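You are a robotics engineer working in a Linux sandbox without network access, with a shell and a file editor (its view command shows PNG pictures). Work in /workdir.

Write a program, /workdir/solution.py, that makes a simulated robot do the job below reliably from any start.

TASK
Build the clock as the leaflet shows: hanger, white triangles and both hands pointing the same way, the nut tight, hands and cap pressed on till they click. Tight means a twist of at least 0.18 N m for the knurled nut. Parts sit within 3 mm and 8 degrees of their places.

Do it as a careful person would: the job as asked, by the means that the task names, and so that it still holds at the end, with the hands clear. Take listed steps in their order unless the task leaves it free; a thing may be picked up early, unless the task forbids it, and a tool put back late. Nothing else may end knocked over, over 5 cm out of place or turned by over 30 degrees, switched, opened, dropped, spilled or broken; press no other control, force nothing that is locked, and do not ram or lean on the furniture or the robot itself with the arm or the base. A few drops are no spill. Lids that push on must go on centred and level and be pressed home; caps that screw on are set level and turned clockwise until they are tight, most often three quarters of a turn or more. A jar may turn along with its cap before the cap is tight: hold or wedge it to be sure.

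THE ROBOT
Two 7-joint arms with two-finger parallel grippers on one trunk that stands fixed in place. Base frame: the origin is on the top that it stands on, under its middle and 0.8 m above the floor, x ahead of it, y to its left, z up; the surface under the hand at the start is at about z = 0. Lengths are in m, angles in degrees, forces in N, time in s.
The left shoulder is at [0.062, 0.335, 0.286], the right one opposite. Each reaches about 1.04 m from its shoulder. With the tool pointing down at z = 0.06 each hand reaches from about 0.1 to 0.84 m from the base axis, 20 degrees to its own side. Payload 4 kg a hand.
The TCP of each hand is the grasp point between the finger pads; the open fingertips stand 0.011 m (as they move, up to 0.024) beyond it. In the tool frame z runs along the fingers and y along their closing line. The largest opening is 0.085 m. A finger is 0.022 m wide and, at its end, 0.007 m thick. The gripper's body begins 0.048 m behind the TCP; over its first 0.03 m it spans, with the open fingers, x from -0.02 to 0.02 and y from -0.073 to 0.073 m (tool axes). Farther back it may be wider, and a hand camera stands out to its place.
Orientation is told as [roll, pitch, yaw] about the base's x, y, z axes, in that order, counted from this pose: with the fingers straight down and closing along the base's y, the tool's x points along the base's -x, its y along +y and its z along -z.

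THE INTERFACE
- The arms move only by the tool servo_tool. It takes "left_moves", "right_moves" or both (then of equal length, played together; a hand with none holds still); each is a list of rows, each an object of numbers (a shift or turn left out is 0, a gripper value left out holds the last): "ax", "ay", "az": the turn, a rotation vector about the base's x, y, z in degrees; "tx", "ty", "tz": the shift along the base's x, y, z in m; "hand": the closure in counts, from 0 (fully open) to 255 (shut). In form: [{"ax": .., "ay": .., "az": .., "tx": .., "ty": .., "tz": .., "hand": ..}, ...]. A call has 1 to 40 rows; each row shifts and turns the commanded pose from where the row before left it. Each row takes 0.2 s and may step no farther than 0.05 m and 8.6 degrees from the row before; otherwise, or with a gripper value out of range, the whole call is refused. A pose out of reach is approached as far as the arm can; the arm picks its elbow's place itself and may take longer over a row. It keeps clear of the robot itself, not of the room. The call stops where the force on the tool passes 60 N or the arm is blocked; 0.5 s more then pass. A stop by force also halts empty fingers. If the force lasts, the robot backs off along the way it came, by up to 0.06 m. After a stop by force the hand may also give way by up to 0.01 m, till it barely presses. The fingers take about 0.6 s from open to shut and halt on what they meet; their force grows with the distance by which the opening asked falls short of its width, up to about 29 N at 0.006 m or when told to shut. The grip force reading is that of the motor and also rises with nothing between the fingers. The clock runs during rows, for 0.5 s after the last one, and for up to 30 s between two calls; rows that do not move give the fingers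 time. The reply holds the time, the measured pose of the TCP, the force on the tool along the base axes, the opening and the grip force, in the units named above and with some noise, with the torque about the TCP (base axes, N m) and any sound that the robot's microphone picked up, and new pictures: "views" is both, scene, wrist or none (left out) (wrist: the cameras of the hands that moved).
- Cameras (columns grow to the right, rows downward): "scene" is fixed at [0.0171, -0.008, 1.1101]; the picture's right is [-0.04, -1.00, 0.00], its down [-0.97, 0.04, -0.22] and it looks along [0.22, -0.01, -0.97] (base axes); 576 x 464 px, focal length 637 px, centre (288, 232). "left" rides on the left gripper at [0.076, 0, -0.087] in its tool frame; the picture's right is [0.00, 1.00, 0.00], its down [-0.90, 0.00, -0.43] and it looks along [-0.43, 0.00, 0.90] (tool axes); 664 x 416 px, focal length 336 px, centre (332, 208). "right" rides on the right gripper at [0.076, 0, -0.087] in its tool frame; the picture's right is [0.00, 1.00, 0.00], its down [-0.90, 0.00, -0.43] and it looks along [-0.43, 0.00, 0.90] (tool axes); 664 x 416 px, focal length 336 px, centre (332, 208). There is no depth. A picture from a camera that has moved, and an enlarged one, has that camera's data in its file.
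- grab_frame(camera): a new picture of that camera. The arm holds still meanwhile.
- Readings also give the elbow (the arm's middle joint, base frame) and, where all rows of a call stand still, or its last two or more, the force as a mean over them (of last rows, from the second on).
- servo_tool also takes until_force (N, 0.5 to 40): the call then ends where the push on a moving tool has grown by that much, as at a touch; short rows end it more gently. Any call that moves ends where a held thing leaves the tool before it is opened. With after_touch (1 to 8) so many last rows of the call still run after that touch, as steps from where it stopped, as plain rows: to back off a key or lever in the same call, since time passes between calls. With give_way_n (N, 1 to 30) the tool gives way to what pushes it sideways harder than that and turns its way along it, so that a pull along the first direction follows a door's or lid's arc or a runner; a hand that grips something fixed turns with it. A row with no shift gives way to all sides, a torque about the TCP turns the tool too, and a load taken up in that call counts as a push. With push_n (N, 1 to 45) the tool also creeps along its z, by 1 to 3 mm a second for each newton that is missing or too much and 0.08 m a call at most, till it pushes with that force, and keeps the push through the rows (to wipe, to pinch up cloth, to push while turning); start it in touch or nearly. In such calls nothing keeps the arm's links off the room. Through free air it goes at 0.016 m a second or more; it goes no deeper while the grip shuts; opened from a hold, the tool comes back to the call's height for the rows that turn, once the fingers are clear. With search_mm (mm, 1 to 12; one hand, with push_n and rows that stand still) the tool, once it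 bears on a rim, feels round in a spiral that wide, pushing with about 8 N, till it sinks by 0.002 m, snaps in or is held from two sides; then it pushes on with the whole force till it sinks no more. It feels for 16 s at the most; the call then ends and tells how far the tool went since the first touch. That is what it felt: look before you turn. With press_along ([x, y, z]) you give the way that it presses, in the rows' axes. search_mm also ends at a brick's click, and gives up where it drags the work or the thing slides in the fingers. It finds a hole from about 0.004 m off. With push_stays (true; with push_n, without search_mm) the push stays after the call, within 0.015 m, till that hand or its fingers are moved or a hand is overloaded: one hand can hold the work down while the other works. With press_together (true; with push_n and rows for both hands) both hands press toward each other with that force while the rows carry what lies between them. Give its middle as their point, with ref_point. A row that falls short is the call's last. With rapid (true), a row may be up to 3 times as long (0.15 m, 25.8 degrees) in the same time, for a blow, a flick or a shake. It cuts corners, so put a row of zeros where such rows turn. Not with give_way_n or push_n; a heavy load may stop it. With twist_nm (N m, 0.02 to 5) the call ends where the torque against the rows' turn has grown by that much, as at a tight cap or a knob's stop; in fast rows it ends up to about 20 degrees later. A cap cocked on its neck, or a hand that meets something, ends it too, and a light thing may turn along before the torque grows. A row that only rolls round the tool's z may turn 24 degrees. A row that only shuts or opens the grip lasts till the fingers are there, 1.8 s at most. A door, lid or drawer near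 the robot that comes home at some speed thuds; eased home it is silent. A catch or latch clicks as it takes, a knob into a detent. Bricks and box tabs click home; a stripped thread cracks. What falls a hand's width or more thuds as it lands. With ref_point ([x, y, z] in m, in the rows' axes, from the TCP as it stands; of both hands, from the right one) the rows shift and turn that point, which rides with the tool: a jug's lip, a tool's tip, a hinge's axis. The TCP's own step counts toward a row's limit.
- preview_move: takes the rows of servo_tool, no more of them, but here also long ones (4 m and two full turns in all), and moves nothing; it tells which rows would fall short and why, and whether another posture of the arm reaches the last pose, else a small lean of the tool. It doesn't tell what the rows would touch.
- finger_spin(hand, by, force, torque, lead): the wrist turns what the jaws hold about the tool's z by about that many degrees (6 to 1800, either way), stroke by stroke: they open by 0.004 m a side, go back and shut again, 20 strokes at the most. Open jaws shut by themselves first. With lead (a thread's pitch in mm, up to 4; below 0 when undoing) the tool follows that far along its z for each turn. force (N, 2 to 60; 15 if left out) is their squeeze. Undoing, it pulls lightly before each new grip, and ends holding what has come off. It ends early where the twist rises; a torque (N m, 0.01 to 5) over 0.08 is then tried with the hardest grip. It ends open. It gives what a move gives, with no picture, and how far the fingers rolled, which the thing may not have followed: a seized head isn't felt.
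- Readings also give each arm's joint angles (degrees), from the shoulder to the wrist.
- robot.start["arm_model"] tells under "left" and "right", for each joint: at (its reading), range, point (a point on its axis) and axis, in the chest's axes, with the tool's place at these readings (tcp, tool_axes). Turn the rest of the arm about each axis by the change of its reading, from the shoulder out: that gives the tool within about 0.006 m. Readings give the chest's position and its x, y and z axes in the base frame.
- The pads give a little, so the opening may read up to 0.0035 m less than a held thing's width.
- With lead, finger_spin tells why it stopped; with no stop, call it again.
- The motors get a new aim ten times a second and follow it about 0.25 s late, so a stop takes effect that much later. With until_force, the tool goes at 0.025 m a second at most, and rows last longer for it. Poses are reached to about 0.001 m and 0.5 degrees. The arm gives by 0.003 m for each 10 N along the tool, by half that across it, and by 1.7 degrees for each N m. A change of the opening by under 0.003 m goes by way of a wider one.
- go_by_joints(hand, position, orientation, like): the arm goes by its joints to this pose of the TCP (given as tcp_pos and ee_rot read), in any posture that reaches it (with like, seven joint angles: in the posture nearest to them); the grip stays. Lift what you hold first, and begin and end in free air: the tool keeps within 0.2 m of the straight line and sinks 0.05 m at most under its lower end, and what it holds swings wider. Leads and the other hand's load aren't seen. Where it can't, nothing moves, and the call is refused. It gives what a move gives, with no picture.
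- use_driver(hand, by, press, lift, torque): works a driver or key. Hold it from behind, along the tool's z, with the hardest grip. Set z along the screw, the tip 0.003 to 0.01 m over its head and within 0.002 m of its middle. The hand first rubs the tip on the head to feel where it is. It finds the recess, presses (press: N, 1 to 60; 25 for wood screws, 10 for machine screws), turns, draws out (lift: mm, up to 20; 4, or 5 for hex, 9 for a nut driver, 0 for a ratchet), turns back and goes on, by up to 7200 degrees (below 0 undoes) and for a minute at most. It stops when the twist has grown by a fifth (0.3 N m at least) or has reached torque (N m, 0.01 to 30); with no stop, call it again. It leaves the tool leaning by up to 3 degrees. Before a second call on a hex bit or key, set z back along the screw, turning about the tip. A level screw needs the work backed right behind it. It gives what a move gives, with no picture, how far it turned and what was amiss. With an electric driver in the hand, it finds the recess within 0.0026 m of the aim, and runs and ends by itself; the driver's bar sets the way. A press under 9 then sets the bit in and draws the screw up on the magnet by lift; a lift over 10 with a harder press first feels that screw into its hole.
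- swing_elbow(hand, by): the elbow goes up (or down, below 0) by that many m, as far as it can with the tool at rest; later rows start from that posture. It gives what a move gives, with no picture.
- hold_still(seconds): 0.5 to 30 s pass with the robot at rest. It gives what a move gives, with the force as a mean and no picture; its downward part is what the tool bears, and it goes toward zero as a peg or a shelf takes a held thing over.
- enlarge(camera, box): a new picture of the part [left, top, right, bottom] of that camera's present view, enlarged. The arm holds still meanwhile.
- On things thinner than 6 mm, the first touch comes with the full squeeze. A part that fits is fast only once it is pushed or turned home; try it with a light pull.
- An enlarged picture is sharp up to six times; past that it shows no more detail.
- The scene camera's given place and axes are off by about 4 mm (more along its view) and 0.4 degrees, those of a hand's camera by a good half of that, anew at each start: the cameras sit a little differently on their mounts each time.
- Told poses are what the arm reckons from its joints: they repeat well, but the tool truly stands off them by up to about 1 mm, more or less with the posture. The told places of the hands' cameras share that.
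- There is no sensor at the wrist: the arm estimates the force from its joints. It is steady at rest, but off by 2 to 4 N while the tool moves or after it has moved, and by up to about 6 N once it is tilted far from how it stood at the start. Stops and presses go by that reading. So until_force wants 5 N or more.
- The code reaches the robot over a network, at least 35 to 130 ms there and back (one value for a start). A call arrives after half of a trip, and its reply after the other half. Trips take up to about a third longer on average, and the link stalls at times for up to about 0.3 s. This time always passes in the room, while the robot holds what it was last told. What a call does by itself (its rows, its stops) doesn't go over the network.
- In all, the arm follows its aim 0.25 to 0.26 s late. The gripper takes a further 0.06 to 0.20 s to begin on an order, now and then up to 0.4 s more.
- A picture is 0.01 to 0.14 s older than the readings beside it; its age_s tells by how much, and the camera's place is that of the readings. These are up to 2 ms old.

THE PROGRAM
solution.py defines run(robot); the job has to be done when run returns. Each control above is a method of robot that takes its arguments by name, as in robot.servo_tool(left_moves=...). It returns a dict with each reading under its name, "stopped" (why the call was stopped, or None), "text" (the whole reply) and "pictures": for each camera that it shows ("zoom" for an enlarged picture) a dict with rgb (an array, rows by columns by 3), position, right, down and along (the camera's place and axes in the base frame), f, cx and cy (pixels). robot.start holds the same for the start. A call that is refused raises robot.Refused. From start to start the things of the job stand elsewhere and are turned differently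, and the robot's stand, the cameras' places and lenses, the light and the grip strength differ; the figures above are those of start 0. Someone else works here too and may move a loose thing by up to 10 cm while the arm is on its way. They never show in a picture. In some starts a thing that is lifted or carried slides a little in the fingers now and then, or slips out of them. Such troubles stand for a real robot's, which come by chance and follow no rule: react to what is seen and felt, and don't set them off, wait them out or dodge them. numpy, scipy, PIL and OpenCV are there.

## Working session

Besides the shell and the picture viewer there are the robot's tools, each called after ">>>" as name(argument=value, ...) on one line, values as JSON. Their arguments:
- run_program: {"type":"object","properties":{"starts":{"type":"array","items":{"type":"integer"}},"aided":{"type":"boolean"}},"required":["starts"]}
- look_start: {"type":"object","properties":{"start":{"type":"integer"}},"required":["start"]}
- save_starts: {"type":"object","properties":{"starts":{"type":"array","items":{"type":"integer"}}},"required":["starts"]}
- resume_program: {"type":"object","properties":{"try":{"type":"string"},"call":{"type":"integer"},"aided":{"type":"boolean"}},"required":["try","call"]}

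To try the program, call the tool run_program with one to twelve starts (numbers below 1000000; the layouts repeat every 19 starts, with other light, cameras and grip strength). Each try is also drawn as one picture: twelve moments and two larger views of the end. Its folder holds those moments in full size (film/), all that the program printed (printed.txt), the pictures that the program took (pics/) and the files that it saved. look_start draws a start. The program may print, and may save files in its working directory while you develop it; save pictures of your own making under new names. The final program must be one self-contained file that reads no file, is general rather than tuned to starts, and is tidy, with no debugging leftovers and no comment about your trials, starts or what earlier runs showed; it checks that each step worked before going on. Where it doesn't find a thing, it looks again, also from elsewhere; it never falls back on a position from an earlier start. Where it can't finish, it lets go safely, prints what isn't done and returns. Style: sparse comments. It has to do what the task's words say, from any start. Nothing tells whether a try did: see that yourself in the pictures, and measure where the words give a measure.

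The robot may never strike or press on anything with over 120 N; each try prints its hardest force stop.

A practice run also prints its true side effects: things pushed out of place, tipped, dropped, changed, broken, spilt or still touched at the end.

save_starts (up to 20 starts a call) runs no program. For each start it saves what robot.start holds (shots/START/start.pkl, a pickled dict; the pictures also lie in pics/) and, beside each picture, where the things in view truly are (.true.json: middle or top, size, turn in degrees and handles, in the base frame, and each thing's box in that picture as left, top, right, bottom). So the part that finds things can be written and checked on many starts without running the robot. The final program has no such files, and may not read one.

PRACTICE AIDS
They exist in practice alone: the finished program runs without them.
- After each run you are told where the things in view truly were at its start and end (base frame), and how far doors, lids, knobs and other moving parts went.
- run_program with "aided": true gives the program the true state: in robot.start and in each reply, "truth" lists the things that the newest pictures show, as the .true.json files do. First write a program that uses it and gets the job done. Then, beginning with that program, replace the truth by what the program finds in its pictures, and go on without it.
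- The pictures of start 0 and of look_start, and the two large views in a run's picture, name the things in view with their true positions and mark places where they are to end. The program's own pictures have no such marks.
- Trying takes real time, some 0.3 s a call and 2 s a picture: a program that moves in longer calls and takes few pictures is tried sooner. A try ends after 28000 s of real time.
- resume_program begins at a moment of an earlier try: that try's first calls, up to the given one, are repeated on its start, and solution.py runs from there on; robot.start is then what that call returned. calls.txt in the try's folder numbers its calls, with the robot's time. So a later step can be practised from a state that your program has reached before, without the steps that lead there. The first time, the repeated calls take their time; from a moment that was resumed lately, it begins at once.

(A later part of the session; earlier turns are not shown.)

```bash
            force = np.mean([arm.side * (arm.force - before[arm]) @ face.R[:, 1] for arm in own])
            print(f'   squeeze {squeeze} {force:.1f}', [arm.force - before[arm] for arm in own])  #dbg
            if force > 8:
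                break
        return True

    def carry_face(self, face):
        arms, grip_z = self.arms, np.mean([arm.p[2] for arm in self.arms]) - face.p[2]
        high = SHAFT_TOP + .009
        home = self.bench.seat(high) @ Pose(0 * Z, turn(Z, FACE_LEAD))
        swing = wrap(home.yaw - face.yaw)
        stops = [Pose(face.p + .008 * Z, face.R), Pose(at_height(face.p, high), face.R)]
        stops += [Pose(stops[1].p + t * (home.p - stops[1].p), turn(Z, t * swing) @ face.R)
                  for t in np.linspace(0, 1, math.ceil(abs(swing) / 8) + 2)[1:]]
        for stop in stops:
            change, face = stop @ face.inverse(), stop
            self.link.move_together({arm: (change(arm.aim), change.R @ arm.aim_R) for arm in arms}, .02)
        ends = {arm: self.face_end(arm, face) for arm in arms}
        if all(end is not None for end in ends.values()):
            across = home.R[:, 1]
            shifts = {arm: (self.shaft[arm].p + .088 * arm.side * across - ends[arm]) * (1, 1, 0) for arm in arms}
            common = np.mean([shift @ across for shift in shifts.values()])
            shifts = {arm: shift + across * (common - shift @ across) for arm, shift in shifts.items()}
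            print('   shifts', [(s * 1e3).round(2) for s in shifts.values()])  #dbg
            self.lower_face({arm: arm.p + shifts[arm] for arm in arms}, across, grip_z)
        outward = {arm: arm.aim + .014 * arm.side * home.R[:, 1] for arm in arms}
        self.link.move_together({arm: (p, arm.aim_R) for arm, p in outward.items()}, .004)
        self.link.move_together({arm: (at_height(p, .16), arm.aim_R) for arm, p in outward.items()})
        self.bench.face = Pose(at_height(home.p, FACE_BOTTOM), home.R)

    def lower_face(self, places, across, grip_z):
        """places: where the hands must be, seen from above, for the face's hole to be over the shaft."""
        arms = self.arms
        for nudge in NUDGES:
            wanted = {arm: p + vec(*nudge, 0) / 1000 for arm, p in places.items()}
            for z in ((SHAFT_TOP + .004, BUSH_TOP + .008) if nudge == NUDGES[0] else ()) + (BUSH_TOP + .005, BUSH_TOP + .0015):
                errors = {arm: wanted[arm] - arm.p for arm in arms}
                common = np.mean([e @ across for e in errors.values()])
                self.link.move_together({arm: (at_height(arm.aim + .85 * (e + across * (common - e @ across)), z + grip_z),
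                                               arm.aim_R) for arm, e in errors.items()}, .01)
            for _ in range(2):
                self.link.move_together({arm: (at_height(arm.aim, FACE_BOTTOM - .002 + grip_z), arm.aim_R) for arm in arms},
                                        until_force=6)
                short = np.mean([arm.p[2] for arm in arms]) - grip_z - FACE_BOTTOM
                print(f'   lower {nudge} short {short * 1e3:.1f}', [((arm.p - wanted[arm])[:2] * 1e3).round(2) for arm in arms], [arm.force for arm in arms])  #dbg
                if short < .002:
                    return
                if abs(short + FACE_BOTTOM - BUSH_TOP) < .003:
                    break
            self.link.move_together({arm: (at_height(arm.aim, BUSH_TOP + .008 + grip_z), arm.aim_R) for arm in arms})

    # the nut

    def first_stroke(self, arm):
        """The tool's yaw from which a stroke swings the camera round the side that faces away from the other arm."""
        return self.bench.frame.yaw + (100 if arm.side > 0 else 20)

    def spin_nut(self, arm, by):
        reply = self.link.call('finger_spin', hand=arm.name, by=by, force=15, torque=.3, lead=1)
        print('   spin', re.findall(r'fingers rolled.*', reply['text'], re.S), arm.p, round(arm.pose.yaw), self.link.sounds[-2:])  #dbg
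        arm.sync()
        return reply

    def brace_pose(self, arm, lean, out):
        """The open fingers as a V round one end of the face, leaning away from the shaft."""
        face = self.bench.face
        R = face.R @ tool(-90 * arm.side, -lean)
        corner = face(vec(0, arm.side * (.0918 - .007 * math.tan(math.radians(lean)) + out), -.007))
        return Pose(corner - R @ vec(-.011, 0, tip_length(.07)), R)

    def brace(self, arm, lean):
        arm.set_gap(.07)
        wide = self.brace_pose(arm, lean, .01)
        return (self.travel(arm, wide.p + .075 * Z, wide.R) and arm.line(wide.p)
                and arm.line(self.brace_pose(arm, lean, -.0015).p, step=.003))

    def unbrace(self, arm):
        arm.shift(.012 * arm.side * self.bench.face.R[:, 1], step=.004)
        arm.shift(.075 * Z)

    def see_nut(self, arm, nut):
        """From straight above the shaft; the nut's height shows because the camera looks at a slant."""
        view = self.look(arm, nut.middle, .05)
        heights = [Pose(at_height(self.shaft[arm].p, z)) for z in np.arange(.064, .0791, .001)]
        fit = max((refine([view], NUT.shape, pose, (.5, .5, 2, .2, .2, 0))
                   for _, pose in sweep(view, NUT.shape, heights, .001, .0004)[:3]), key=lambda f: f.gain)
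        print(f'   nut {fit.pose.p.round(4)} s{fit.support:.2f}')  #dbg
        DEBUG('nut', view, NUT.shape, fit)  #dbg
        if fit.support > .4:
            nut.pose = fit.pose

    def reach_nut(self, arm, nut):
        arm.set_gap(.036)
        R = tool(self.first_stroke(arm) - 180)
        if not self.travel(arm, at_height(self.shaft[arm].p, .15), R):
            raise Failed('the nut is out of reach')
        self.see_nut(arm, nut)
        creep({arm: Pose(at_height(self.shaft[arm].p, nut.pose.p[2] + .002 + tip_length(NUT.width)), R)}, steps=(.012, .004, 0))

    def tighten(self):
        nut = next(part for part in self.bench.parts if part.kind is NUT)
        holder, lean = next((arm, lean) for lean in (33, 28, 23) for arm in sorted(self.arms, key=lambda a: not a.parked)
                            if all(arm.postures(pose.p, pose.R) and arm.postures(pose.p, pose.R)[0][0] < 1.2
                                   for pose in [self.brace_pose(arm, lean, 0)]))
        arm = self.use(self.other(holder))
        self.see_face(arm)
        print('  holder', holder.name, lean)  #dbg
        self.reach_nut(arm, nut)
        if not self.brace(holder, lean):
            raise Failed('the face cannot be held')
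        for _ in range(4):
            if self.spin_nut(arm, 1800)['stopped']:
                break
        self.unbrace(holder)
        arm.line(at_height(arm.aim, .15))
        self.see_nut(arm, nut)
        self.use(arm)
        self.see_face(arm)

    def stand_clear(self):
        for arm in self.arms:
            arm.sync()
            if not arm.parked:
                arm.load = arm.load[:0]
                arm.line(at_height(arm.p, max(arm.p[2], .16)))
        for arm in self.arms:
            self.park(arm)


FACE_LEAD = 0


def run(robot):
    builder = Builder(robot)
    steps = builder.steps()
    for done, (name, step) in enumerate(steps):
        try:
            step()
        except (Failed, robot.Refused) as failure:
            print(f'{failure}; not done:', ', '.join(name for name, _ in steps[done:]))
            break
        print('done:', name)
    builder.stand_clear()
E
python - <<'E'
s=open('/workdir/src/b_fit.py').read()
a=s.index("    @cached_property\n    def tint"); b=s.index("    @cached_property\n    def colours")
s=s[:a]+'''    @cached_property
    def tint(self):
        """How much redder and bluer than green each pixel is."""
        logs = np.log(cv2.GaussianBlur(self.rgb.astype(np.float32), (0, 0), .8) + 12)
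        return logs[..., ::2] - logs[..., 1:2]

    @cached_property
    def table_tint(self):
        some = self.tint[:260:4, ::4].reshape(-1, 2)
        warmth = some[:, 0] - some[:, 1]
        return np.median(some[warmth > np.percentile(warmth, 70) - .15], 0)

'''+s[b:]
s=s.replace("        red, blue = self.tint[..., 0], self.tint[..., 1]\n","        red, blue = np.moveaxis(self.tint - (self.table_tint if self.ground is None else self.ground), -1, 0)\n")
open('/workdir/src/b_fit.py','w').write(s)
s=open('/workdir/vt.py').read()
s=s.replace("v.tint; G[e['arm']]=v.ground","G[e['arm']]=v.table_tint")
open('/workdir/vt.py','w').write(s)
s=open('/workdir/src/f_job.py').read()
a=s.index("    def travel_low"); b=s.index("    def clear_the_way")
s=s[:a]+s[b:]
s=s.replace("self.travel_low(","self.travel(")
s=s.replace('''            self.calibrate(arm, self.bench.frame if self.bench else self.find_movement(arm))
            self.bench = self.bench or Bench(self.shaft[arm])
''','''            self.bench = self.bench or Bench(self.find_movement(arm))
            self.calibrate(arm, self.bench.frame)
            if arm is self.arms[0]:
                self.bench = Bench(self.shaft[arm])
''')
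a=s.index("    def move_face"); b=s.index("    def face_end")
s=s[:a]+s[b:]
s=s.replace("        R = turn(Z, 0)\n\n","")
s=s.replace("rise = max(0, goal.p[2] + tips[2] - .0002 < goal.p[2] and kind.tips < 0) * -tips[2]","rise = max(0, -tips[2]) if kind in (HANGER, STEEL) else 0")
open('/workdir/src/f_job.py','w').write(s)
s=open('/workdir/src/c_arm.py').read()
s=s.replace("        self.load = np.zeros((0, 3))\n","        self.load, self.least_gap = np.zeros((0, 3)), 0\n")
open('/workdir/src/c_arm.py','w').write(s)
E
cat > devtail.py <<'E'

# ======================================================== development harness
import os, pickle, time, sys, traceback, builtins
np.set_printoptions(precision=4, suppress=True, linewidth=200)
_n = [0]
def DEBUG(tag, view, shape, fit):
    im = np.ascontiguousarray(view.rgb).copy(); im[view.hidden > 0] //= 2
    _, px, w, _ = view.trace(shape, fit.pose)
    for p, ww in zip(px, w):
        cv2.line(im, tuple(np.clip((p - ww * 1.5) * 16, -1e6, 1e6).astype(int)), tuple(np.clip((p + ww * 1.5) * 16, -1e6, 1e6).astype(int)), (0, 255, 0), 1, cv2.LINE_AA, 4)
    cv2.putText(im, f'{tag} {fit.support:.2f}', (3, 24), 0, .8, (0, 255, 255), 2)
    _n[0] += 1; os.makedirs('dbg', exist_ok=True)
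    cv2.imwrite(f'dbg/{_n[0]:03d}_{tag}.jpg', im[..., ::-1])
    pickle.dump(dict(told=(view.told.p, view.told.R), camera=(view.camera.p, view.camera.R), f=view.f, centre=view.centre, ground=view.ground, pose=(fit.pose.p, fit.pose.R), rgb=cv2.imencode('.png', view.rgb)[1], hidden=cv2.imencode('.png', view.hidden)[1]), open(f'dbg/{_n[0]:03d}_{tag}.pkl', 'wb'))
class _P(pickle.Pickler):
    def persistent_id(self, o):
        if o is _P.robot: return 'robot'
        if isinstance(o, (Kind, Shape)):
            for k, v in globals().items():
                if v is o: return k
        if isinstance(o, type) and globals().get(o.__name__) is o and o.__name__ in 'Builder Link Arm View Pose Bench Clutter Part Shape Solid'.split(): return o.__name__
class _U(pickle.Unpickler):
    def persistent_load(self, k): return _P.robot if k == 'robot' else globals()[k]
def run(robot):
    _P.robot = robot; t0 = time.time(); log = open('log.txt', 'w', buffering=1); say = builtins.print
    globals()['print'] = lambda *a: say(*a, file=log)
    first = 0
    if 'arm_model' in robot.start and robot.start['clock'] < 1: b = Builder(robot)
    else:
        import glob
        f = [f for f in glob.glob('/workdir/runs/*/state_*.pkl') if f.endswith(f"_{robot.start['clock']}.pkl") and f.split('/')[3].split('_')[1] == os.getcwd().split('_')[-1]]
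        f = sorted(f)[-1]; b = _U(open(f, 'rb')).load(); first = int(f.split('state_')[1].split('_')[0]); say('resumed', f)
    steps = b.steps(); out = []
    for i, (name, step) in list(enumerate(steps))[first:LAST]:
        try: step()
        except Exception as e:
            print(traceback.format_exc()); say('FAILED', name, repr(e)); break
        b.link.call('hold_still', seconds=.5)
        print('DONE', name, b.link.readings['clock'], round(time.time() - t0), 'cpu', round(time.process_time()))
        _P(open(f"state_{i + 1}_{b.link.readings['clock']}.pkl", 'wb')).dump(b)
    else: say('all done', b.link.readings['clock'], round(time.time() - t0))
    b.stand_clear()
E
cat > build.sh <<'E'
#!/bin/bash
# build.sh dev [LAST] | final
cd /workdir; cat src/*.py > core.py; echo "def DEBUG(*a): pass" >> core.py
if [ "$1" = final ]; then cat src/*.py | grep -v '#dbg$' > solution.py
else (cat src/*.py devtail.py; echo "LAST = ${2:-99}") > solution.py; fi
python -c "import ast;ast.parse(open('solution.py').read())"; wc -l solution.py
E
chmod +x build.sh; ./build.sh dev 3
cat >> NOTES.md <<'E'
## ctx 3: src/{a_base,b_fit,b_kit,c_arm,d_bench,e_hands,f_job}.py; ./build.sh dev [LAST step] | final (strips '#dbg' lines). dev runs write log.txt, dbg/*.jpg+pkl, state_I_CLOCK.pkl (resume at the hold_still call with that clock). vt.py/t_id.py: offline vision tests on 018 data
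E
cat > /tmp/a.py <<'E'
import sys; sys.path.insert(0,'/workdir')
from vt import *
import time,truth,core
class Rb:
    def __init__(s,n): s.start=pickle.load(open(f'shots/{n}/start.pkl','rb'))
K2=pickle.load(open('known.pkl','rb'))
off={'clock kit board':(0,-.05),'clock movement':(0,0),'poured clock face':(-.065,-.2),'clock hanger':(-.118,.035)}
for n in range(19):
    h=Builder(Rb(n)); T=K2[n][1]
    M=[np.array(t['centre'][:2])+off[t['name']] for t in T if t['name'] in off][0]
    b=h.bench=Bench(Pose(vec(*M,0)))
    for t in T:
        if t['name'] in K and KINDS[K[t['name']][0]] in LOOSE and t['tilt'] in(0,180):
            k=KINDS[K[t['name']][0]]; R=turn(Z,t['yaw']+90); p=at_height(t['centre'],t['foot_top_z'][0])
            if k.length: p=p-R[:,0]*(t['size'][1]/2-.0075)
            if t['tilt']: R=turn(X,180); p[2]+=.016
            b.parts.append(Part(k,Pose(p,R)))
    out=[]; t0=time.time()
    for part in b.parts:
        g=plan_grasp(b,h.arms,part,b.seat(.08),face=b.seat(.059) if part.kind not in(HANGER,RUBBER) else None)
        if g is None or not g.direct or g.cost>3.2:
            g2=plan_grasp(b,h.arms,part,b.seat(.08))
            d=lambda g:'None' if g is None else f'{g.arm.name[0]}{g.cost:.1f}/{angle(-g.pose.axis,Z):.0f}'
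            out.append(f'{part.kind.name[:5]}{tuple(float(v) for v in part.pose.p[:2].round(2))}:{d(g)}|{d(g2)}')
    print(n,M,len(b.parts),round(time.time()-t0,1),*out)
E
python /tmp/a.py
```

```text
1798 solution.py
0 [ 0.335 -0.11 ] 11 20.3 stud(0.14, -0.18):l7.0/0|l7.0/0 hour (0.08, 0.02):l6.8/45|l6.8/45
1 [ 0.335 -0.16 ] 11 10.7 stud(0.15, -0.17):l7.0/0|l7.0/0
2 [ 0.285 -0.06 ] 10 7.3 minut(0.36, -0.03):None|r1.0/0
3 [ 0.335 -0.06 ] 10 8.9 stud(0.37, -0.15):r5.7/45|r0.9/0
4 [ 0.285 -0.01 ] 10 16.5 stud(0.29, 0.09):None|r7.5/60
5 [ 0.335 -0.06 ] 11 21.6 stud(0.36, -0.16):r5.4/45|l0.5/0 minut(0.4, -0.02):None|l6.0/15 cap(0.3, 0.04):r7.1/45|l0.4/0
6 [ 0.335 -0.01 ] 11 18.5 stud(0.35, -0.13):r4.5/15|r0.1/0 stud(0.35, 0.09):None|r8.4/60
7 [0.335 0.04 ] 10 18.8 stud(0.26, 0.03):r5.8/30|r0.3/0 knurl(0.26, 0.1):r6.2/15|r0.4/0 hour (0.08, 0.06):r5.4/15|r5.4/15
8 [ 0.335 -0.16 ] 10 10.9 stud(0.42, -0.19):r4.7/15|r0.6/0 cap(0.27, -0.19):l7.8/45|l6.0/15
9 [ 0.285 -0.11 ] 10 28.7 stud(0.27, 0.0):r5.2/30|l0.9/0 stud(0.35, -0.1):None|l1.2/0 stud(0.21, -0.15):l5.3/30|l0.4/0 minut(0.06, -0.07):l5.1/15|l5.1/15
10 [0.335 0.04 ] 11 15.3 stud(0.3, -0.07):l5.1/30|r0.3/0 knurl(0.11, -0.01):r5.3/15|r5.3/15
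11 [ 0.335 -0.16 ] 11 28.3 stud(0.35, -0.08):None|None stud(0.2, -0.4):l4.1/15|l4.1/15 hour (0.32, -0.04):r6.4/15|r1.0/0 cap(0.42, -0.15):None|r0.6/0
12 [ 0.335 -0.06 ] 11 14.3 stud(0.43, -0.04):l4.3/15|r0.3/0 knurl(0.3, 0.06):r5.5/15|l0.3/0 minut(0.11, -0.04):l5.2/15|l5.2/15
13 [ 0.285 -0.01 ] 10 23.8 stud(0.27, -0.13):l4.9/15|r0.3/0 stud(0.35, 0.03):None|r4.1/15 knurl(0.08, -0.04):r6.4/45|r6.0/30
14 [ 0.335 -0.06 ] 10 18.2 stud(0.33, -0.15):r8.2/60|l0.8/0 stud(0.42, -0.07):l5.5/15|l0.6/0 stud(0.37, -0.18):r3.8/15|r0.2/0 stud(0.26, -0.12):l4.9/15|l0.4/0
15 [0.335 0.14 ] 11 17.6 stud(0.34, 0.06):r9.2/60|l4.2/15 knurl(0.34, 0.02):l5.1/15|l0.2/0 minut(0.2, 0.39):r5.1/15|r5.1/15
16 [0.335 0.04 ] 11 4.8 hour (0.3, 0.39):l5.0/15|l5.5/15
17 [0.335 0.04 ] 11 9.8 stud(0.3, -0.06):l5.7/45|r0.6/0
18 [ 0.335 -0.11 ] 10 18.0 stud(0.34, -0.03):None|None
```

```bash
cd /workdir; ls; wc -l src/*; cat build.sh devtail.py
```

```text
__pycache__
build.sh
core.py
dat.py
dev.py
devtail.py
known.pkl
lay.py
mkset.py
mont.py
mounts.pkl
pics
runs
shots
solution.py
src
start0
t_id.py
tl.py
truth.py
v
vt.py
   82 src/a_base.py
  308 src/b_fit.py
  128 src/b_kit.py
  229 src/c_arm.py
  269 src/d_bench.py
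  313 src/e_hands.py
  426 src/f_job.py
 1755 total
#!/bin/bash
# build.sh dev [LAST] | final
cd /workdir; cat src/*.py > core.py; echo "def DEBUG(*a): pass" >> core.py
if [ "$1" = final ]; then cat src/*.py | grep -v '#dbg$' > solution.py
else (cat src/*.py devtail.py; echo "LAST = ${2:-99}") > solution.py; fi
python -c "import ast;ast.parse(open('solution.py').read())"; wc -l solution.py

# ======================================================== development harness
import os, pickle, time, sys, traceback, builtins
np.set_printoptions(precision=4, suppress=True, linewidth=200)
_n = [0]
def DEBUG(tag, view, shape, fit):
    im = np.ascontiguousarray(view.rgb).copy(); im[view.hidden > 0] //= 2
    _, px, w, _ = view.trace(shape, fit.pose)
    for p, ww in zip(px, w):
        cv2.line(im, tuple(np.clip((p - ww * 1.5) * 16, -1e6, 1e6).astype(int)), tuple(np.clip((p + ww * 1.5) * 16, -1e6, 1e6).astype(int)), (0, 255, 0), 1, cv2.LINE_AA, 4)
    cv2.putText(im, f'{tag} {fit.support:.2f}', (3, 24), 0, .8, (0, 255, 255), 2)
    _n[0] += 1; os.makedirs('dbg', exist_ok=True)
    cv2.imwrite(f'dbg/{_n[0]:03d}_{tag}.jpg', im[..., ::-1])
    pickle.dump(dict(told=(view.told.p, view.told.R), camera=(view.camera.p, view.camera.R), f=view.f, centre=view.centre, ground=view.ground, pose=(fit.pose.p, fit.pose.R), rgb=cv2.imencode('.png', view.rgb)[1], hidden=cv2.imencode('.png', view.hidden)[1]), open(f'dbg/{_n[0]:03d}_{tag}.pkl', 'wb'))
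class _P(pickle.Pickler):
    def persistent_id(self, o):
        if o is _P.robot: return 'robot'
        if isinstance(o, (Kind, Shape)):
            for k, v in globals().items():
                if v is o: return k
        if isinstance(o, type) and globals().get(o.__name__) is o and o.__name__ in 'Builder Link Arm View Pose Bench Clutter Part Shape Solid'.split(): return o.__name__
class _U(pickle.Unpickler):
    def persistent_load(self, k): return _P.robot if k == 'robot' else globals()[k]
def run(robot):
    _P.robot = robot; t0 = time.time(); log = open('log.txt', 'w', buffering=1); say = builtins.print
    globals()['print'] = lambda *a: say(*a, file=log)
    first = 0
    if 'arm_model' in robot.start and robot.start['clock'] < 1: b = Builder(robot)
    else:
        import glob
        f = [f for f in glob.glob('/workdir/runs/*/state_*.pkl') if f.endswith(f"_{robot.start['clock']}.pkl") and f.split('/')[3].split('_')[1] == os.getcwd().split('_')[-1]]
        f = sorted(f)[-1]; b = _U(open(f, 'rb')).load(); first = int(f.split('state_')[1].split('_')[0]); say('resumed', f)
    steps = b.steps(); out = []
    for i, (name, step) in list(enumerate(steps))[first:LAST]:
        try: step()
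        except Exception as e:
            print(traceback.format_exc()); say('FAILED', name, repr(e)); break
        b.link.call('hold_still', seconds=.5)
        print('DONE', name, b.link.readings['clock'], round(time.time() - t0), 'cpu', round(time.process_time()))
        _P(open(f"state_{i + 1}_{b.link.readings['clock']}.pkl", 'wb')).dump(b)
    else: say('all done', b.link.readings['clock'], round(time.time() - t0))
    b.stand_clear()
```

```bash
cd /workdir; cat src/a_base.py src/b_fit.py
```

```text
"""Builds the poured-paint clock of the leaflet with two arms and their hand cameras."""
import copy
import math
import re
from collections import namedtuple
from dataclasses import dataclass, field
from functools import cache, cached_property

import cv2
import numpy as np
from scipy import ndimage
from scipy.optimize import least_squares
from scipy.spatial.transform import Rotation

X, Y, Z = np.eye(3)
DOWN = np.diag([-1.0, 1.0, -1.0])


class Failed(Exception):
    """A step could not be done."""


# ---------------------------------------------------------------- geometry

def vec(*values):
    return np.array(values, float)


def norm(v):
    return float(np.linalg.norm(v))


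def unit(v):
    return v / max(norm(v), 1e-12)


def wrap(degrees):
    return (degrees + 180) % 360 - 180


def turn(axis, degrees=1.0):
    return cv2.Rodrigues(np.asarray(axis, float) * math.radians(degrees))[0]


def turn_between(R0, R1):
    return Rotation.from_matrix(R1 @ R0.T).as_rotvec(degrees=True)


def heading(v):
    return math.degrees(math.atan2(v[1], v[0]))


def angle(u, v):
    return math.degrees(math.atan2(norm(np.cross(u, v)), u @ v))


def align(u, v):
    """The shortest turn that takes direction u to direction v."""
    axis = np.cross(u, v)
    return turn(unit(axis) if norm(axis) > 1e-9 else X, angle(u, v))


def tool(yaw, lean=0.0):
    """Fingers down. A positive lean tips the tool about its closing line so that its camera rises."""
    return turn(Z, yaw) @ turn(Y, lean) @ DOWN


def at_height(p, z):
    return vec(p[0], p[1], z)


def tip_length(gap):
    """How far the fingertips stand beyond the TCP."""
    return float(np.interp(gap, [0, .015, .022, .035, .045, .065, .085],
                           [.0235, .0239, .0237, .0227, .0213, .0172, .0105]))


def counts(gap):
    return round(float(np.interp(gap, [0, .0045, .0154, .0221, .032, .0451, .0653, .0851],
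                                 [255, 240, 210, 190, 160, 120, 60, 0])))



# ---------------------------------------------------------------- shapes, and finding them in pictures

@dataclass
class Pose:
    p: np.ndarray
    R: np.ndarray = field(default_factory=lambda: np.eye(3))

    axis = property(lambda self: self.R[:, 2])
    tilt = property(lambda self: angle(self.axis, Z))
    yaw = property(lambda self: heading(self.R[:, 0]))

    def __call__(self, points):
        return points @ self.R.T + self.p

    def __matmul__(self, other):
        return Pose(self(other.p), self.R @ other.R)

    def local(self, points):
        return (points - self.p) @ self.R

    def inverse(self):
        return Pose(-self.p @ self.R, self.R.T)

    def upright(self):
        return Pose(self.p, align(self.axis, Z) @ self.R)


def oval(a, b, centre=(0, 0), n=28):
    t = np.linspace(0, 2 * np.pi, n, endpoint=False)
    return np.c_[a * np.cos(t), b * np.sin(t)] + centre


def outline(corners, z, facing=None, step=1.5):
    """Edge samples along a counter-clockwise polygon (mm), as rows of place, span and two face normals."""
    corners = np.c_[corners, np.full(len(corners), z)]
    rows = []
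    for a, b in zip(corners, np.roll(corners, -1, 0)):
        n = max(1, round(norm(b - a) / step))
        side = np.cross(unit(b - a), Z)
        faces = (Z, Z) if facing is None else (facing * Z, side)
        rows += [np.r_[(a + (b - a) * (i + .5) / n) / 1000, (b - a) / n / 1000, *faces] for i in range(n)]
    return np.array(rows)


def plate(corners, bottom, top, step=1.5):
    return np.r_[outline(corners, top, 1, step), outline(corners, bottom, -1, step)]


class Shape:
    """A turned body, given as (radius, height) in mm from the bottom up, with a bore and flat outlines."""

    def __init__(self, profile=(), bore=0.0, outlines=(), rims=None):
        self.profile, self.bore = np.array(profile, float).reshape(-1, 2) / 1000, bore / 1000
        self.lines = np.concatenate([np.zeros((0, 12)), *outlines])
        rims = list(profile if rims is None else rims)
        rims += [(bore, profile[0][1]), (bore, profile[-1][1])] if bore else []
        self.rims = np.concatenate([np.zeros((0, 12))] + [
            outline(oval(r, r, n=max(14, round(4 * r))) / math.cos(math.pi / max(14, round(4 * r))), z, step=9)
            for r, z in rims if r > 0])

    def body(self):
        alone = copy.copy(self)
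        alone.lines = self.lines[:0]
        return alone

    def edges(self, eye):
        """Places and spans of the edges that an eye at this place, in the shape's own axes, can see."""
        to_eye = eye - self.lines[:, :3]
        facing = np.maximum(np.sum(to_eye * self.lines[:, 6:9], 1), np.sum(to_eye * self.lines[:, 9:], 1)) > 0
        rows = [self.lines[facing, :6], self.rims[:, :6]]
        if not len(self.profile):
            return rows[0][:, :3], rows[0][:, 3:]
        far = max(norm(eye[:2]), 1e-6)
        for (r0, z0), (r1, z1) in zip(self.profile, self.profile[1:]):
            cosine = (r0 + (eye[2] - z0) * (r1 - r0) / max(z1 - z0, 1e-9)) / far
            if z1 > z0 and abs(cosine) < 1:
                n = max(1, round((z1 - z0) / .0015))
                for a in math.atan2(eye[1], eye[0]) + vec(1, -1) * math.acos(cosine):
                    low, high = (vec(r * math.cos(a), r * math.sin(a), z) for r, z in ((r0, z0), (r1, z1)))
                    span = (high - low) / n
                    rows.append(np.c_[low + np.outer(np.arange(n) + .5, span), np.tile(span, (n, 1))])
        rows = np.concatenate(rows)
        ways = eye - rows[:, :3]
        ways /= np.linalg.norm(ways, axis=1, keepdims=True)
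        steps = rows[:, None, :3] + ways[:, None] * MARCH[:, None]
        r, (radii, heights) = np.hypot(steps[..., 0], steps[..., 1]), self.profile.T
        outer = np.minimum(np.interp(steps[..., 2] - 6e-5, heights, radii, 0, 0),
                           np.interp(steps[..., 2] + 6e-5, heights, radii, 0, 0))
        seen = ~((r < outer - 6e-5) & (r > self.bore + 6e-5)).any(1)
        return rows[seen, :3], rows[seen, 3:]


MARCH = np.geomspace(.0003, .05, 26)


class View:
    """A picture and its camera; mount is how the camera sits off its told place, in its own axes."""

    def __init__(self, picture, mount, ground=None):
        self.rgb, self.ground = picture['rgb'], ground
        self.f, self.centre = picture['f'], vec(picture['cx'], picture['cy']) - .5
        self.told = Pose(np.array(picture['position']), np.array([picture[k] for k in ('right', 'down', 'along')]).T)
        self.hidden = np.zeros(self.rgb.shape[:2], np.uint8)
        self.set_mount(mount)

    def set_mount(self, mount):
        self.camera = self.told @ Pose(mount[:3], turn(mount[3:]))

    def project(self, points):
        local = self.camera.local(points)
        return self.centre + self.f * local[..., :2] / np.maximum(local[..., 2:], 1e-3)

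    def on_level(self, pixels, z):
        flat = (pixels - self.centre) / self.f
        rays = np.concatenate([flat, np.ones_like(flat[..., :1])], -1) @ self.camera.R.T
        return self.camera.p + rays * (z - self.camera.p[2]) / np.minimum(rays[..., 2:], -.05)

    def scale(self, p):
        """Pixels to the metre at a place."""
        return self.f / max(self.camera.local(p)[2], .01)

    def shows(self, pixels, margin=3):
        h, w = self.hidden.shape
        u, v = np.clip(pixels, 0, (w - 1, h - 1)).astype(int).T
        return (u >= margin) & (u < w - margin) & (v >= margin) & (v < h - margin) & (self.hidden[v, u] == 0)

    def hull(self, points):
        return cv2.convexHull(np.clip(self.project(points), -9999, 9999).astype(np.int32))

    def hide(self, points):
        cv2.fillConvexPoly(self.hidden, self.hull(points), 1)

    @cached_property
    def tones(self):
        """Colours on a scale where an edge in shadow counts nearly as much as one in light."""
        return cv2.GaussianBlur(np.log(self.rgb.astype(np.float32) + 40), (0, 0), 1.0)

    @cached_property
    def tint(self):
        """How much redder and bluer than green each pixel is."""
        logs = np.log(cv2.GaussianBlur(self.rgb.astype(np.float32), (0, 0), .8) + 12)
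        return logs[..., ::2] - logs[..., 1:2]

    @cached_property
    def table_tint(self):
        some = self.tint[:260:4, ::4].reshape(-1, 2)
        warmth = some[:, 0] - some[:, 1]
        return np.median(some[warmth > np.percentile(warmth, 70) - .15], 0)

    @cached_property
    def colours(self):
        red, blue = np.moveaxis(self.tint - (self.table_tint if self.ground is None else self.ground), -1, 0)
        light = self.rgb[..., 1] / np.median(self.rgb[:260:4, ::4, 1])
        grey = (blue - red > .22) & (blue < .5) & (red < .02) & (red > -.3)
        return {'white': grey & (light > 1.05), 'grey': grey & (light > .5),
                'gold': (blue < -.16) & (red < .22) & (red > -.2) & (red + .35 * blue < 0),
                'orange': (red > .17) & (blue < .02) & (red - blue > .28),
                'red': (red > .4) & (blue > -.1) & (blue < .35), 'dark': grey,
                'table': (np.abs(red) < .11) & (np.abs(blue + .02) < .14) & (light > .3)}

    def sample(self, image, pixels):
        pixels = pixels.astype(np.float32)
        return cv2.remap(image, pixels[..., 0], pixels[..., 1], cv2.INTER_LINEAR, borderMode=cv2.BORDER_REPLICATE)

    def trace(self, shape, pose):
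        """The shape's edges in this picture: its points, their pixels, directions and lengths in mm."""
        points, spans = shape.edges(pose.local(self.camera.p))
        pixels = self.project(pose(points))
        ways = self.project(pose(points + spans)) - pixels
        lengths = np.maximum(np.linalg.norm(ways, axis=1), 1e-6)
        return points, pixels, ways / lengths[:, None], 1000 * lengths / self.scale(pose.p)

    def match(self, shape, pose, reach):
        """For each edge point the likeliest edge of the picture within reach pixels."""
        points, pixels, ways, lengths = self.trace(shape, pose)
        keep = self.shows(pixels)
        if keep.sum() < 8:
            return None
        points, pixels, ways, lengths = points[keep], pixels[keep], ways[keep], lengths[keep]
        normals = ways[:, ::-1] * (1, -1)
        offsets = np.arange(-math.ceil(reach) - 2, math.ceil(reach) + 3)
        across = pixels[:, None] + normals[:, None] * offsets[:, None]
        strips = [self.sample(self.tones, across + ways[:, None] * k) for k in (-2, 0, 2)]
        mean = sum(strips) / 3
        slope = np.linalg.norm(mean[:, 2:] - mean[:, :-2], axis=2) / 2
        sideways = np.linalg.norm(strips[2] - strips[0], axis=2)[:, 1:-1] / 4
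        before, here, after = slope[:, :-2], slope[:, 1:-1], slope[:, 2:]
        clear = np.maximum(here - 1.5 * sideways[:, 1:-1], 0) * (here >= np.maximum(before, after))
        at = offsets[2:-2] + np.clip((before - after) / np.minimum(2 * (before + after - 2 * here), -1e-9), -.5, .5)
        best = np.arange(len(points)), np.argmax(np.sqrt(clear) * np.exp(-(at / reach) ** 2), 1)
        strength = clear[best] ** 2 / (clear[best] ** 2 + FAINT_EDGE ** 2)
        return Match(points, normals, pixels + normals * at[best][:, None], at[best], strength, lengths)

    def directions(self, shrink):
        """A shrunken picture of edge strength times (cos, sin) of twice the edge's angle."""
        small = cv2.resize(self.tones, None, fx=shrink, fy=shrink, interpolation=cv2.INTER_AREA)
        gx, gy = (cv2.Sobel(small, -1, dx, 1 - dx) / 8 for dx in (1, 0))
        doubled = np.dstack([(gx * gx - gy * gy).sum(2), (2 * gx * gy).sum(2)])
        doubled /= (gx * gx + gy * gy).sum(2)[..., None] + (2 * FAINT_EDGE) ** 2
        doubled[cv2.resize(self.hidden, small.shape[1::-1], interpolation=cv2.INTER_NEAREST) > 0] = 0
        return cv2.GaussianBlur(doubled, (0, 0), .8)


FAINT_EDGE = .008
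Match = namedtuple('Match', 'points normals targets offsets strength lengths')


@dataclass
class Fit:
    pose: Pose
    support: float = 0.0
    gain: float = -1e3


def sweep(view, shape, poses, radius, grain=.0005, within=None):
    """Slides each pose over the picture, by up to radius; returns (score, pose) at the best shift of each."""
    shrink = min(1.0, 1 / (grain * view.scale(poses[0].p)))
    field_ = view.directions(shrink)
    if within is not None:
        near = cv2.resize(within.astype(np.float32), field_.shape[1::-1], interpolation=cv2.INTER_AREA)
        field_ *= .2 + .8 * cv2.dilate(near, np.ones((7, 7), np.uint8))[..., None]
    n = math.ceil(radius * view.scale(poses[0].p) * shrink)
    pad = n + 300
    field_ = cv2.copyMakeBorder(field_, pad, pad, pad, pad, cv2.BORDER_CONSTANT)
    found = []
    for pose in poses:
        _, pixels, ways, lengths = view.trace(shape, pose)
        cells = np.round((pixels + .5) * shrink - .5).astype(int) + pad
        keep = np.all((cells >= n) & (cells < np.array(field_.shape[1::-1]) - n), 1)
        if not keep.any():
            continue
        cells, (wx, wy), lengths = cells[keep], ways[keep].T, lengths[keep]
        low, high = cells.min(0), cells.max(0) + 1
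        stencil = np.zeros((*(high - low)[::-1], 2), np.float32)
        np.add.at(stencil, tuple((cells - low).T[::-1]), np.c_[wy * wy - wx * wx, -2 * wx * wy] * lengths[:, None])
        scores = cv2.matchTemplate(field_[low[1] - n:high[1] + n, low[0] - n:high[0] + n], stencil, cv2.TM_CCORR)
        _, score, _, at = cv2.minMaxLoc(scores)
        shift = (np.array(at) - n) / shrink
        moved = view.on_level(view.project(pose.p) + shift, pose.p[2]) if radius else pose.p
        found.append((score - .25 * lengths.sum(), Pose(moved, pose.R)))
    return sorted(found, key=lambda f: -f[0])


def refine(views, shape, pose, leeway, reaches=(1.5, 1.0, .6, .4, .25, .25), frame=np.eye(3)):
    """Pulls the shape onto the pictures' edges. leeway: how free it is along (mm) and about (degrees) frame's axes."""
    spread = np.maximum(leeway, 1e-4) * np.repeat([.001, math.pi / 180], 3)
    basis = np.kron(np.eye(2), frame) * spread
    total = np.zeros(6)
    for reach in reaches:
        rows, errors, weights = [], [], []
        for view in views:
            pixels = max(2.0, reach * view.scale(pose.p) / 1000)
            m = view.match(shape, pose, pixels)
            if m is None:
                continue
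            local = view.camera.local(pose(m.points))
            pull = np.c_[m.normals, -np.sum(m.normals * local[:, :2], 1) / local[:, 2]] * view.f / local[:, 2:]
            pull = pull @ view.camera.R.T
            rows.append(np.c_[pull, np.cross(pose(m.points) - pose.p, pull)] @ basis / pixels)
            errors.append(m.offsets / pixels)
            weights.append(m.strength * m.lengths)
        if not rows:
            return Fit(pose)
        J, e, w = map(np.concatenate, (rows, errors, weights))
        step = np.zeros(6)
        for _ in range(4):
            weighted = J.T * (w / (1 + (2.5 * (e - J @ step)) ** 2) ** 2)
            step = np.linalg.solve(weighted @ J + np.eye(6), weighted @ e - total)
        total += step
        move = basis @ step
        pose = Pose(pose.p + move[:3], turn(np.degrees(move[3:])) @ pose.R)
    return rate(views, shape, pose)


def rate(views, shape, pose):
    """support: the share of the shape's edges that the pictures bear out; gain: their length, less the rest."""
    borne = length = 0.0
    for view in views:
        pixels = max(1.5, .00025 * view.scale(pose.p))
        m = view.match(shape, pose, pixels)
        if m is not None:
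            borne += np.sum(m.strength * np.exp(-(m.offsets / pixels) ** 4) * m.lengths)
            length += m.lengths.sum()
    return Fit(pose, borne / length, borne - .4 * length) if length else Fit(pose)


def calibrate(views, shape, poses):
    """The camera's mount, and the upright shape's pose, that make the views agree. poses: its fit in each view."""
    matches = [view.match(shape, pose, 2.5) for view, pose in zip(views, poses)]
    start = Pose(at_height(np.mean([pose.p for pose in poses], 0), MOVEMENT_TOP), poses[0].upright().R)
    units = vec(.002, .002, .007, .2, .2, .2)

    def placed(x):
        return Pose(start.p + vec(x[6], x[7], 0) / 100, turn(Z, 5 * x[8]) @ start.R)

    def errors(x):
        found = [x]
        for view, m, sag in zip(views, matches, x[9:].reshape(-1, 3)):
            view.set_mount(x[:6] * units)
            across = np.sum((view.project(placed(x)(m.points) + sag * .0001) - m.targets) * m.normals, 1)
            found.append(across * m.strength * .5 / (1 + m.offsets ** 2))
        return np.concatenate(found)

    x = least_squares(errors, np.zeros(9 + 3 * len(views)), method='lm').x
    errors(x)
    return x[:6] * units, placed(x)
```

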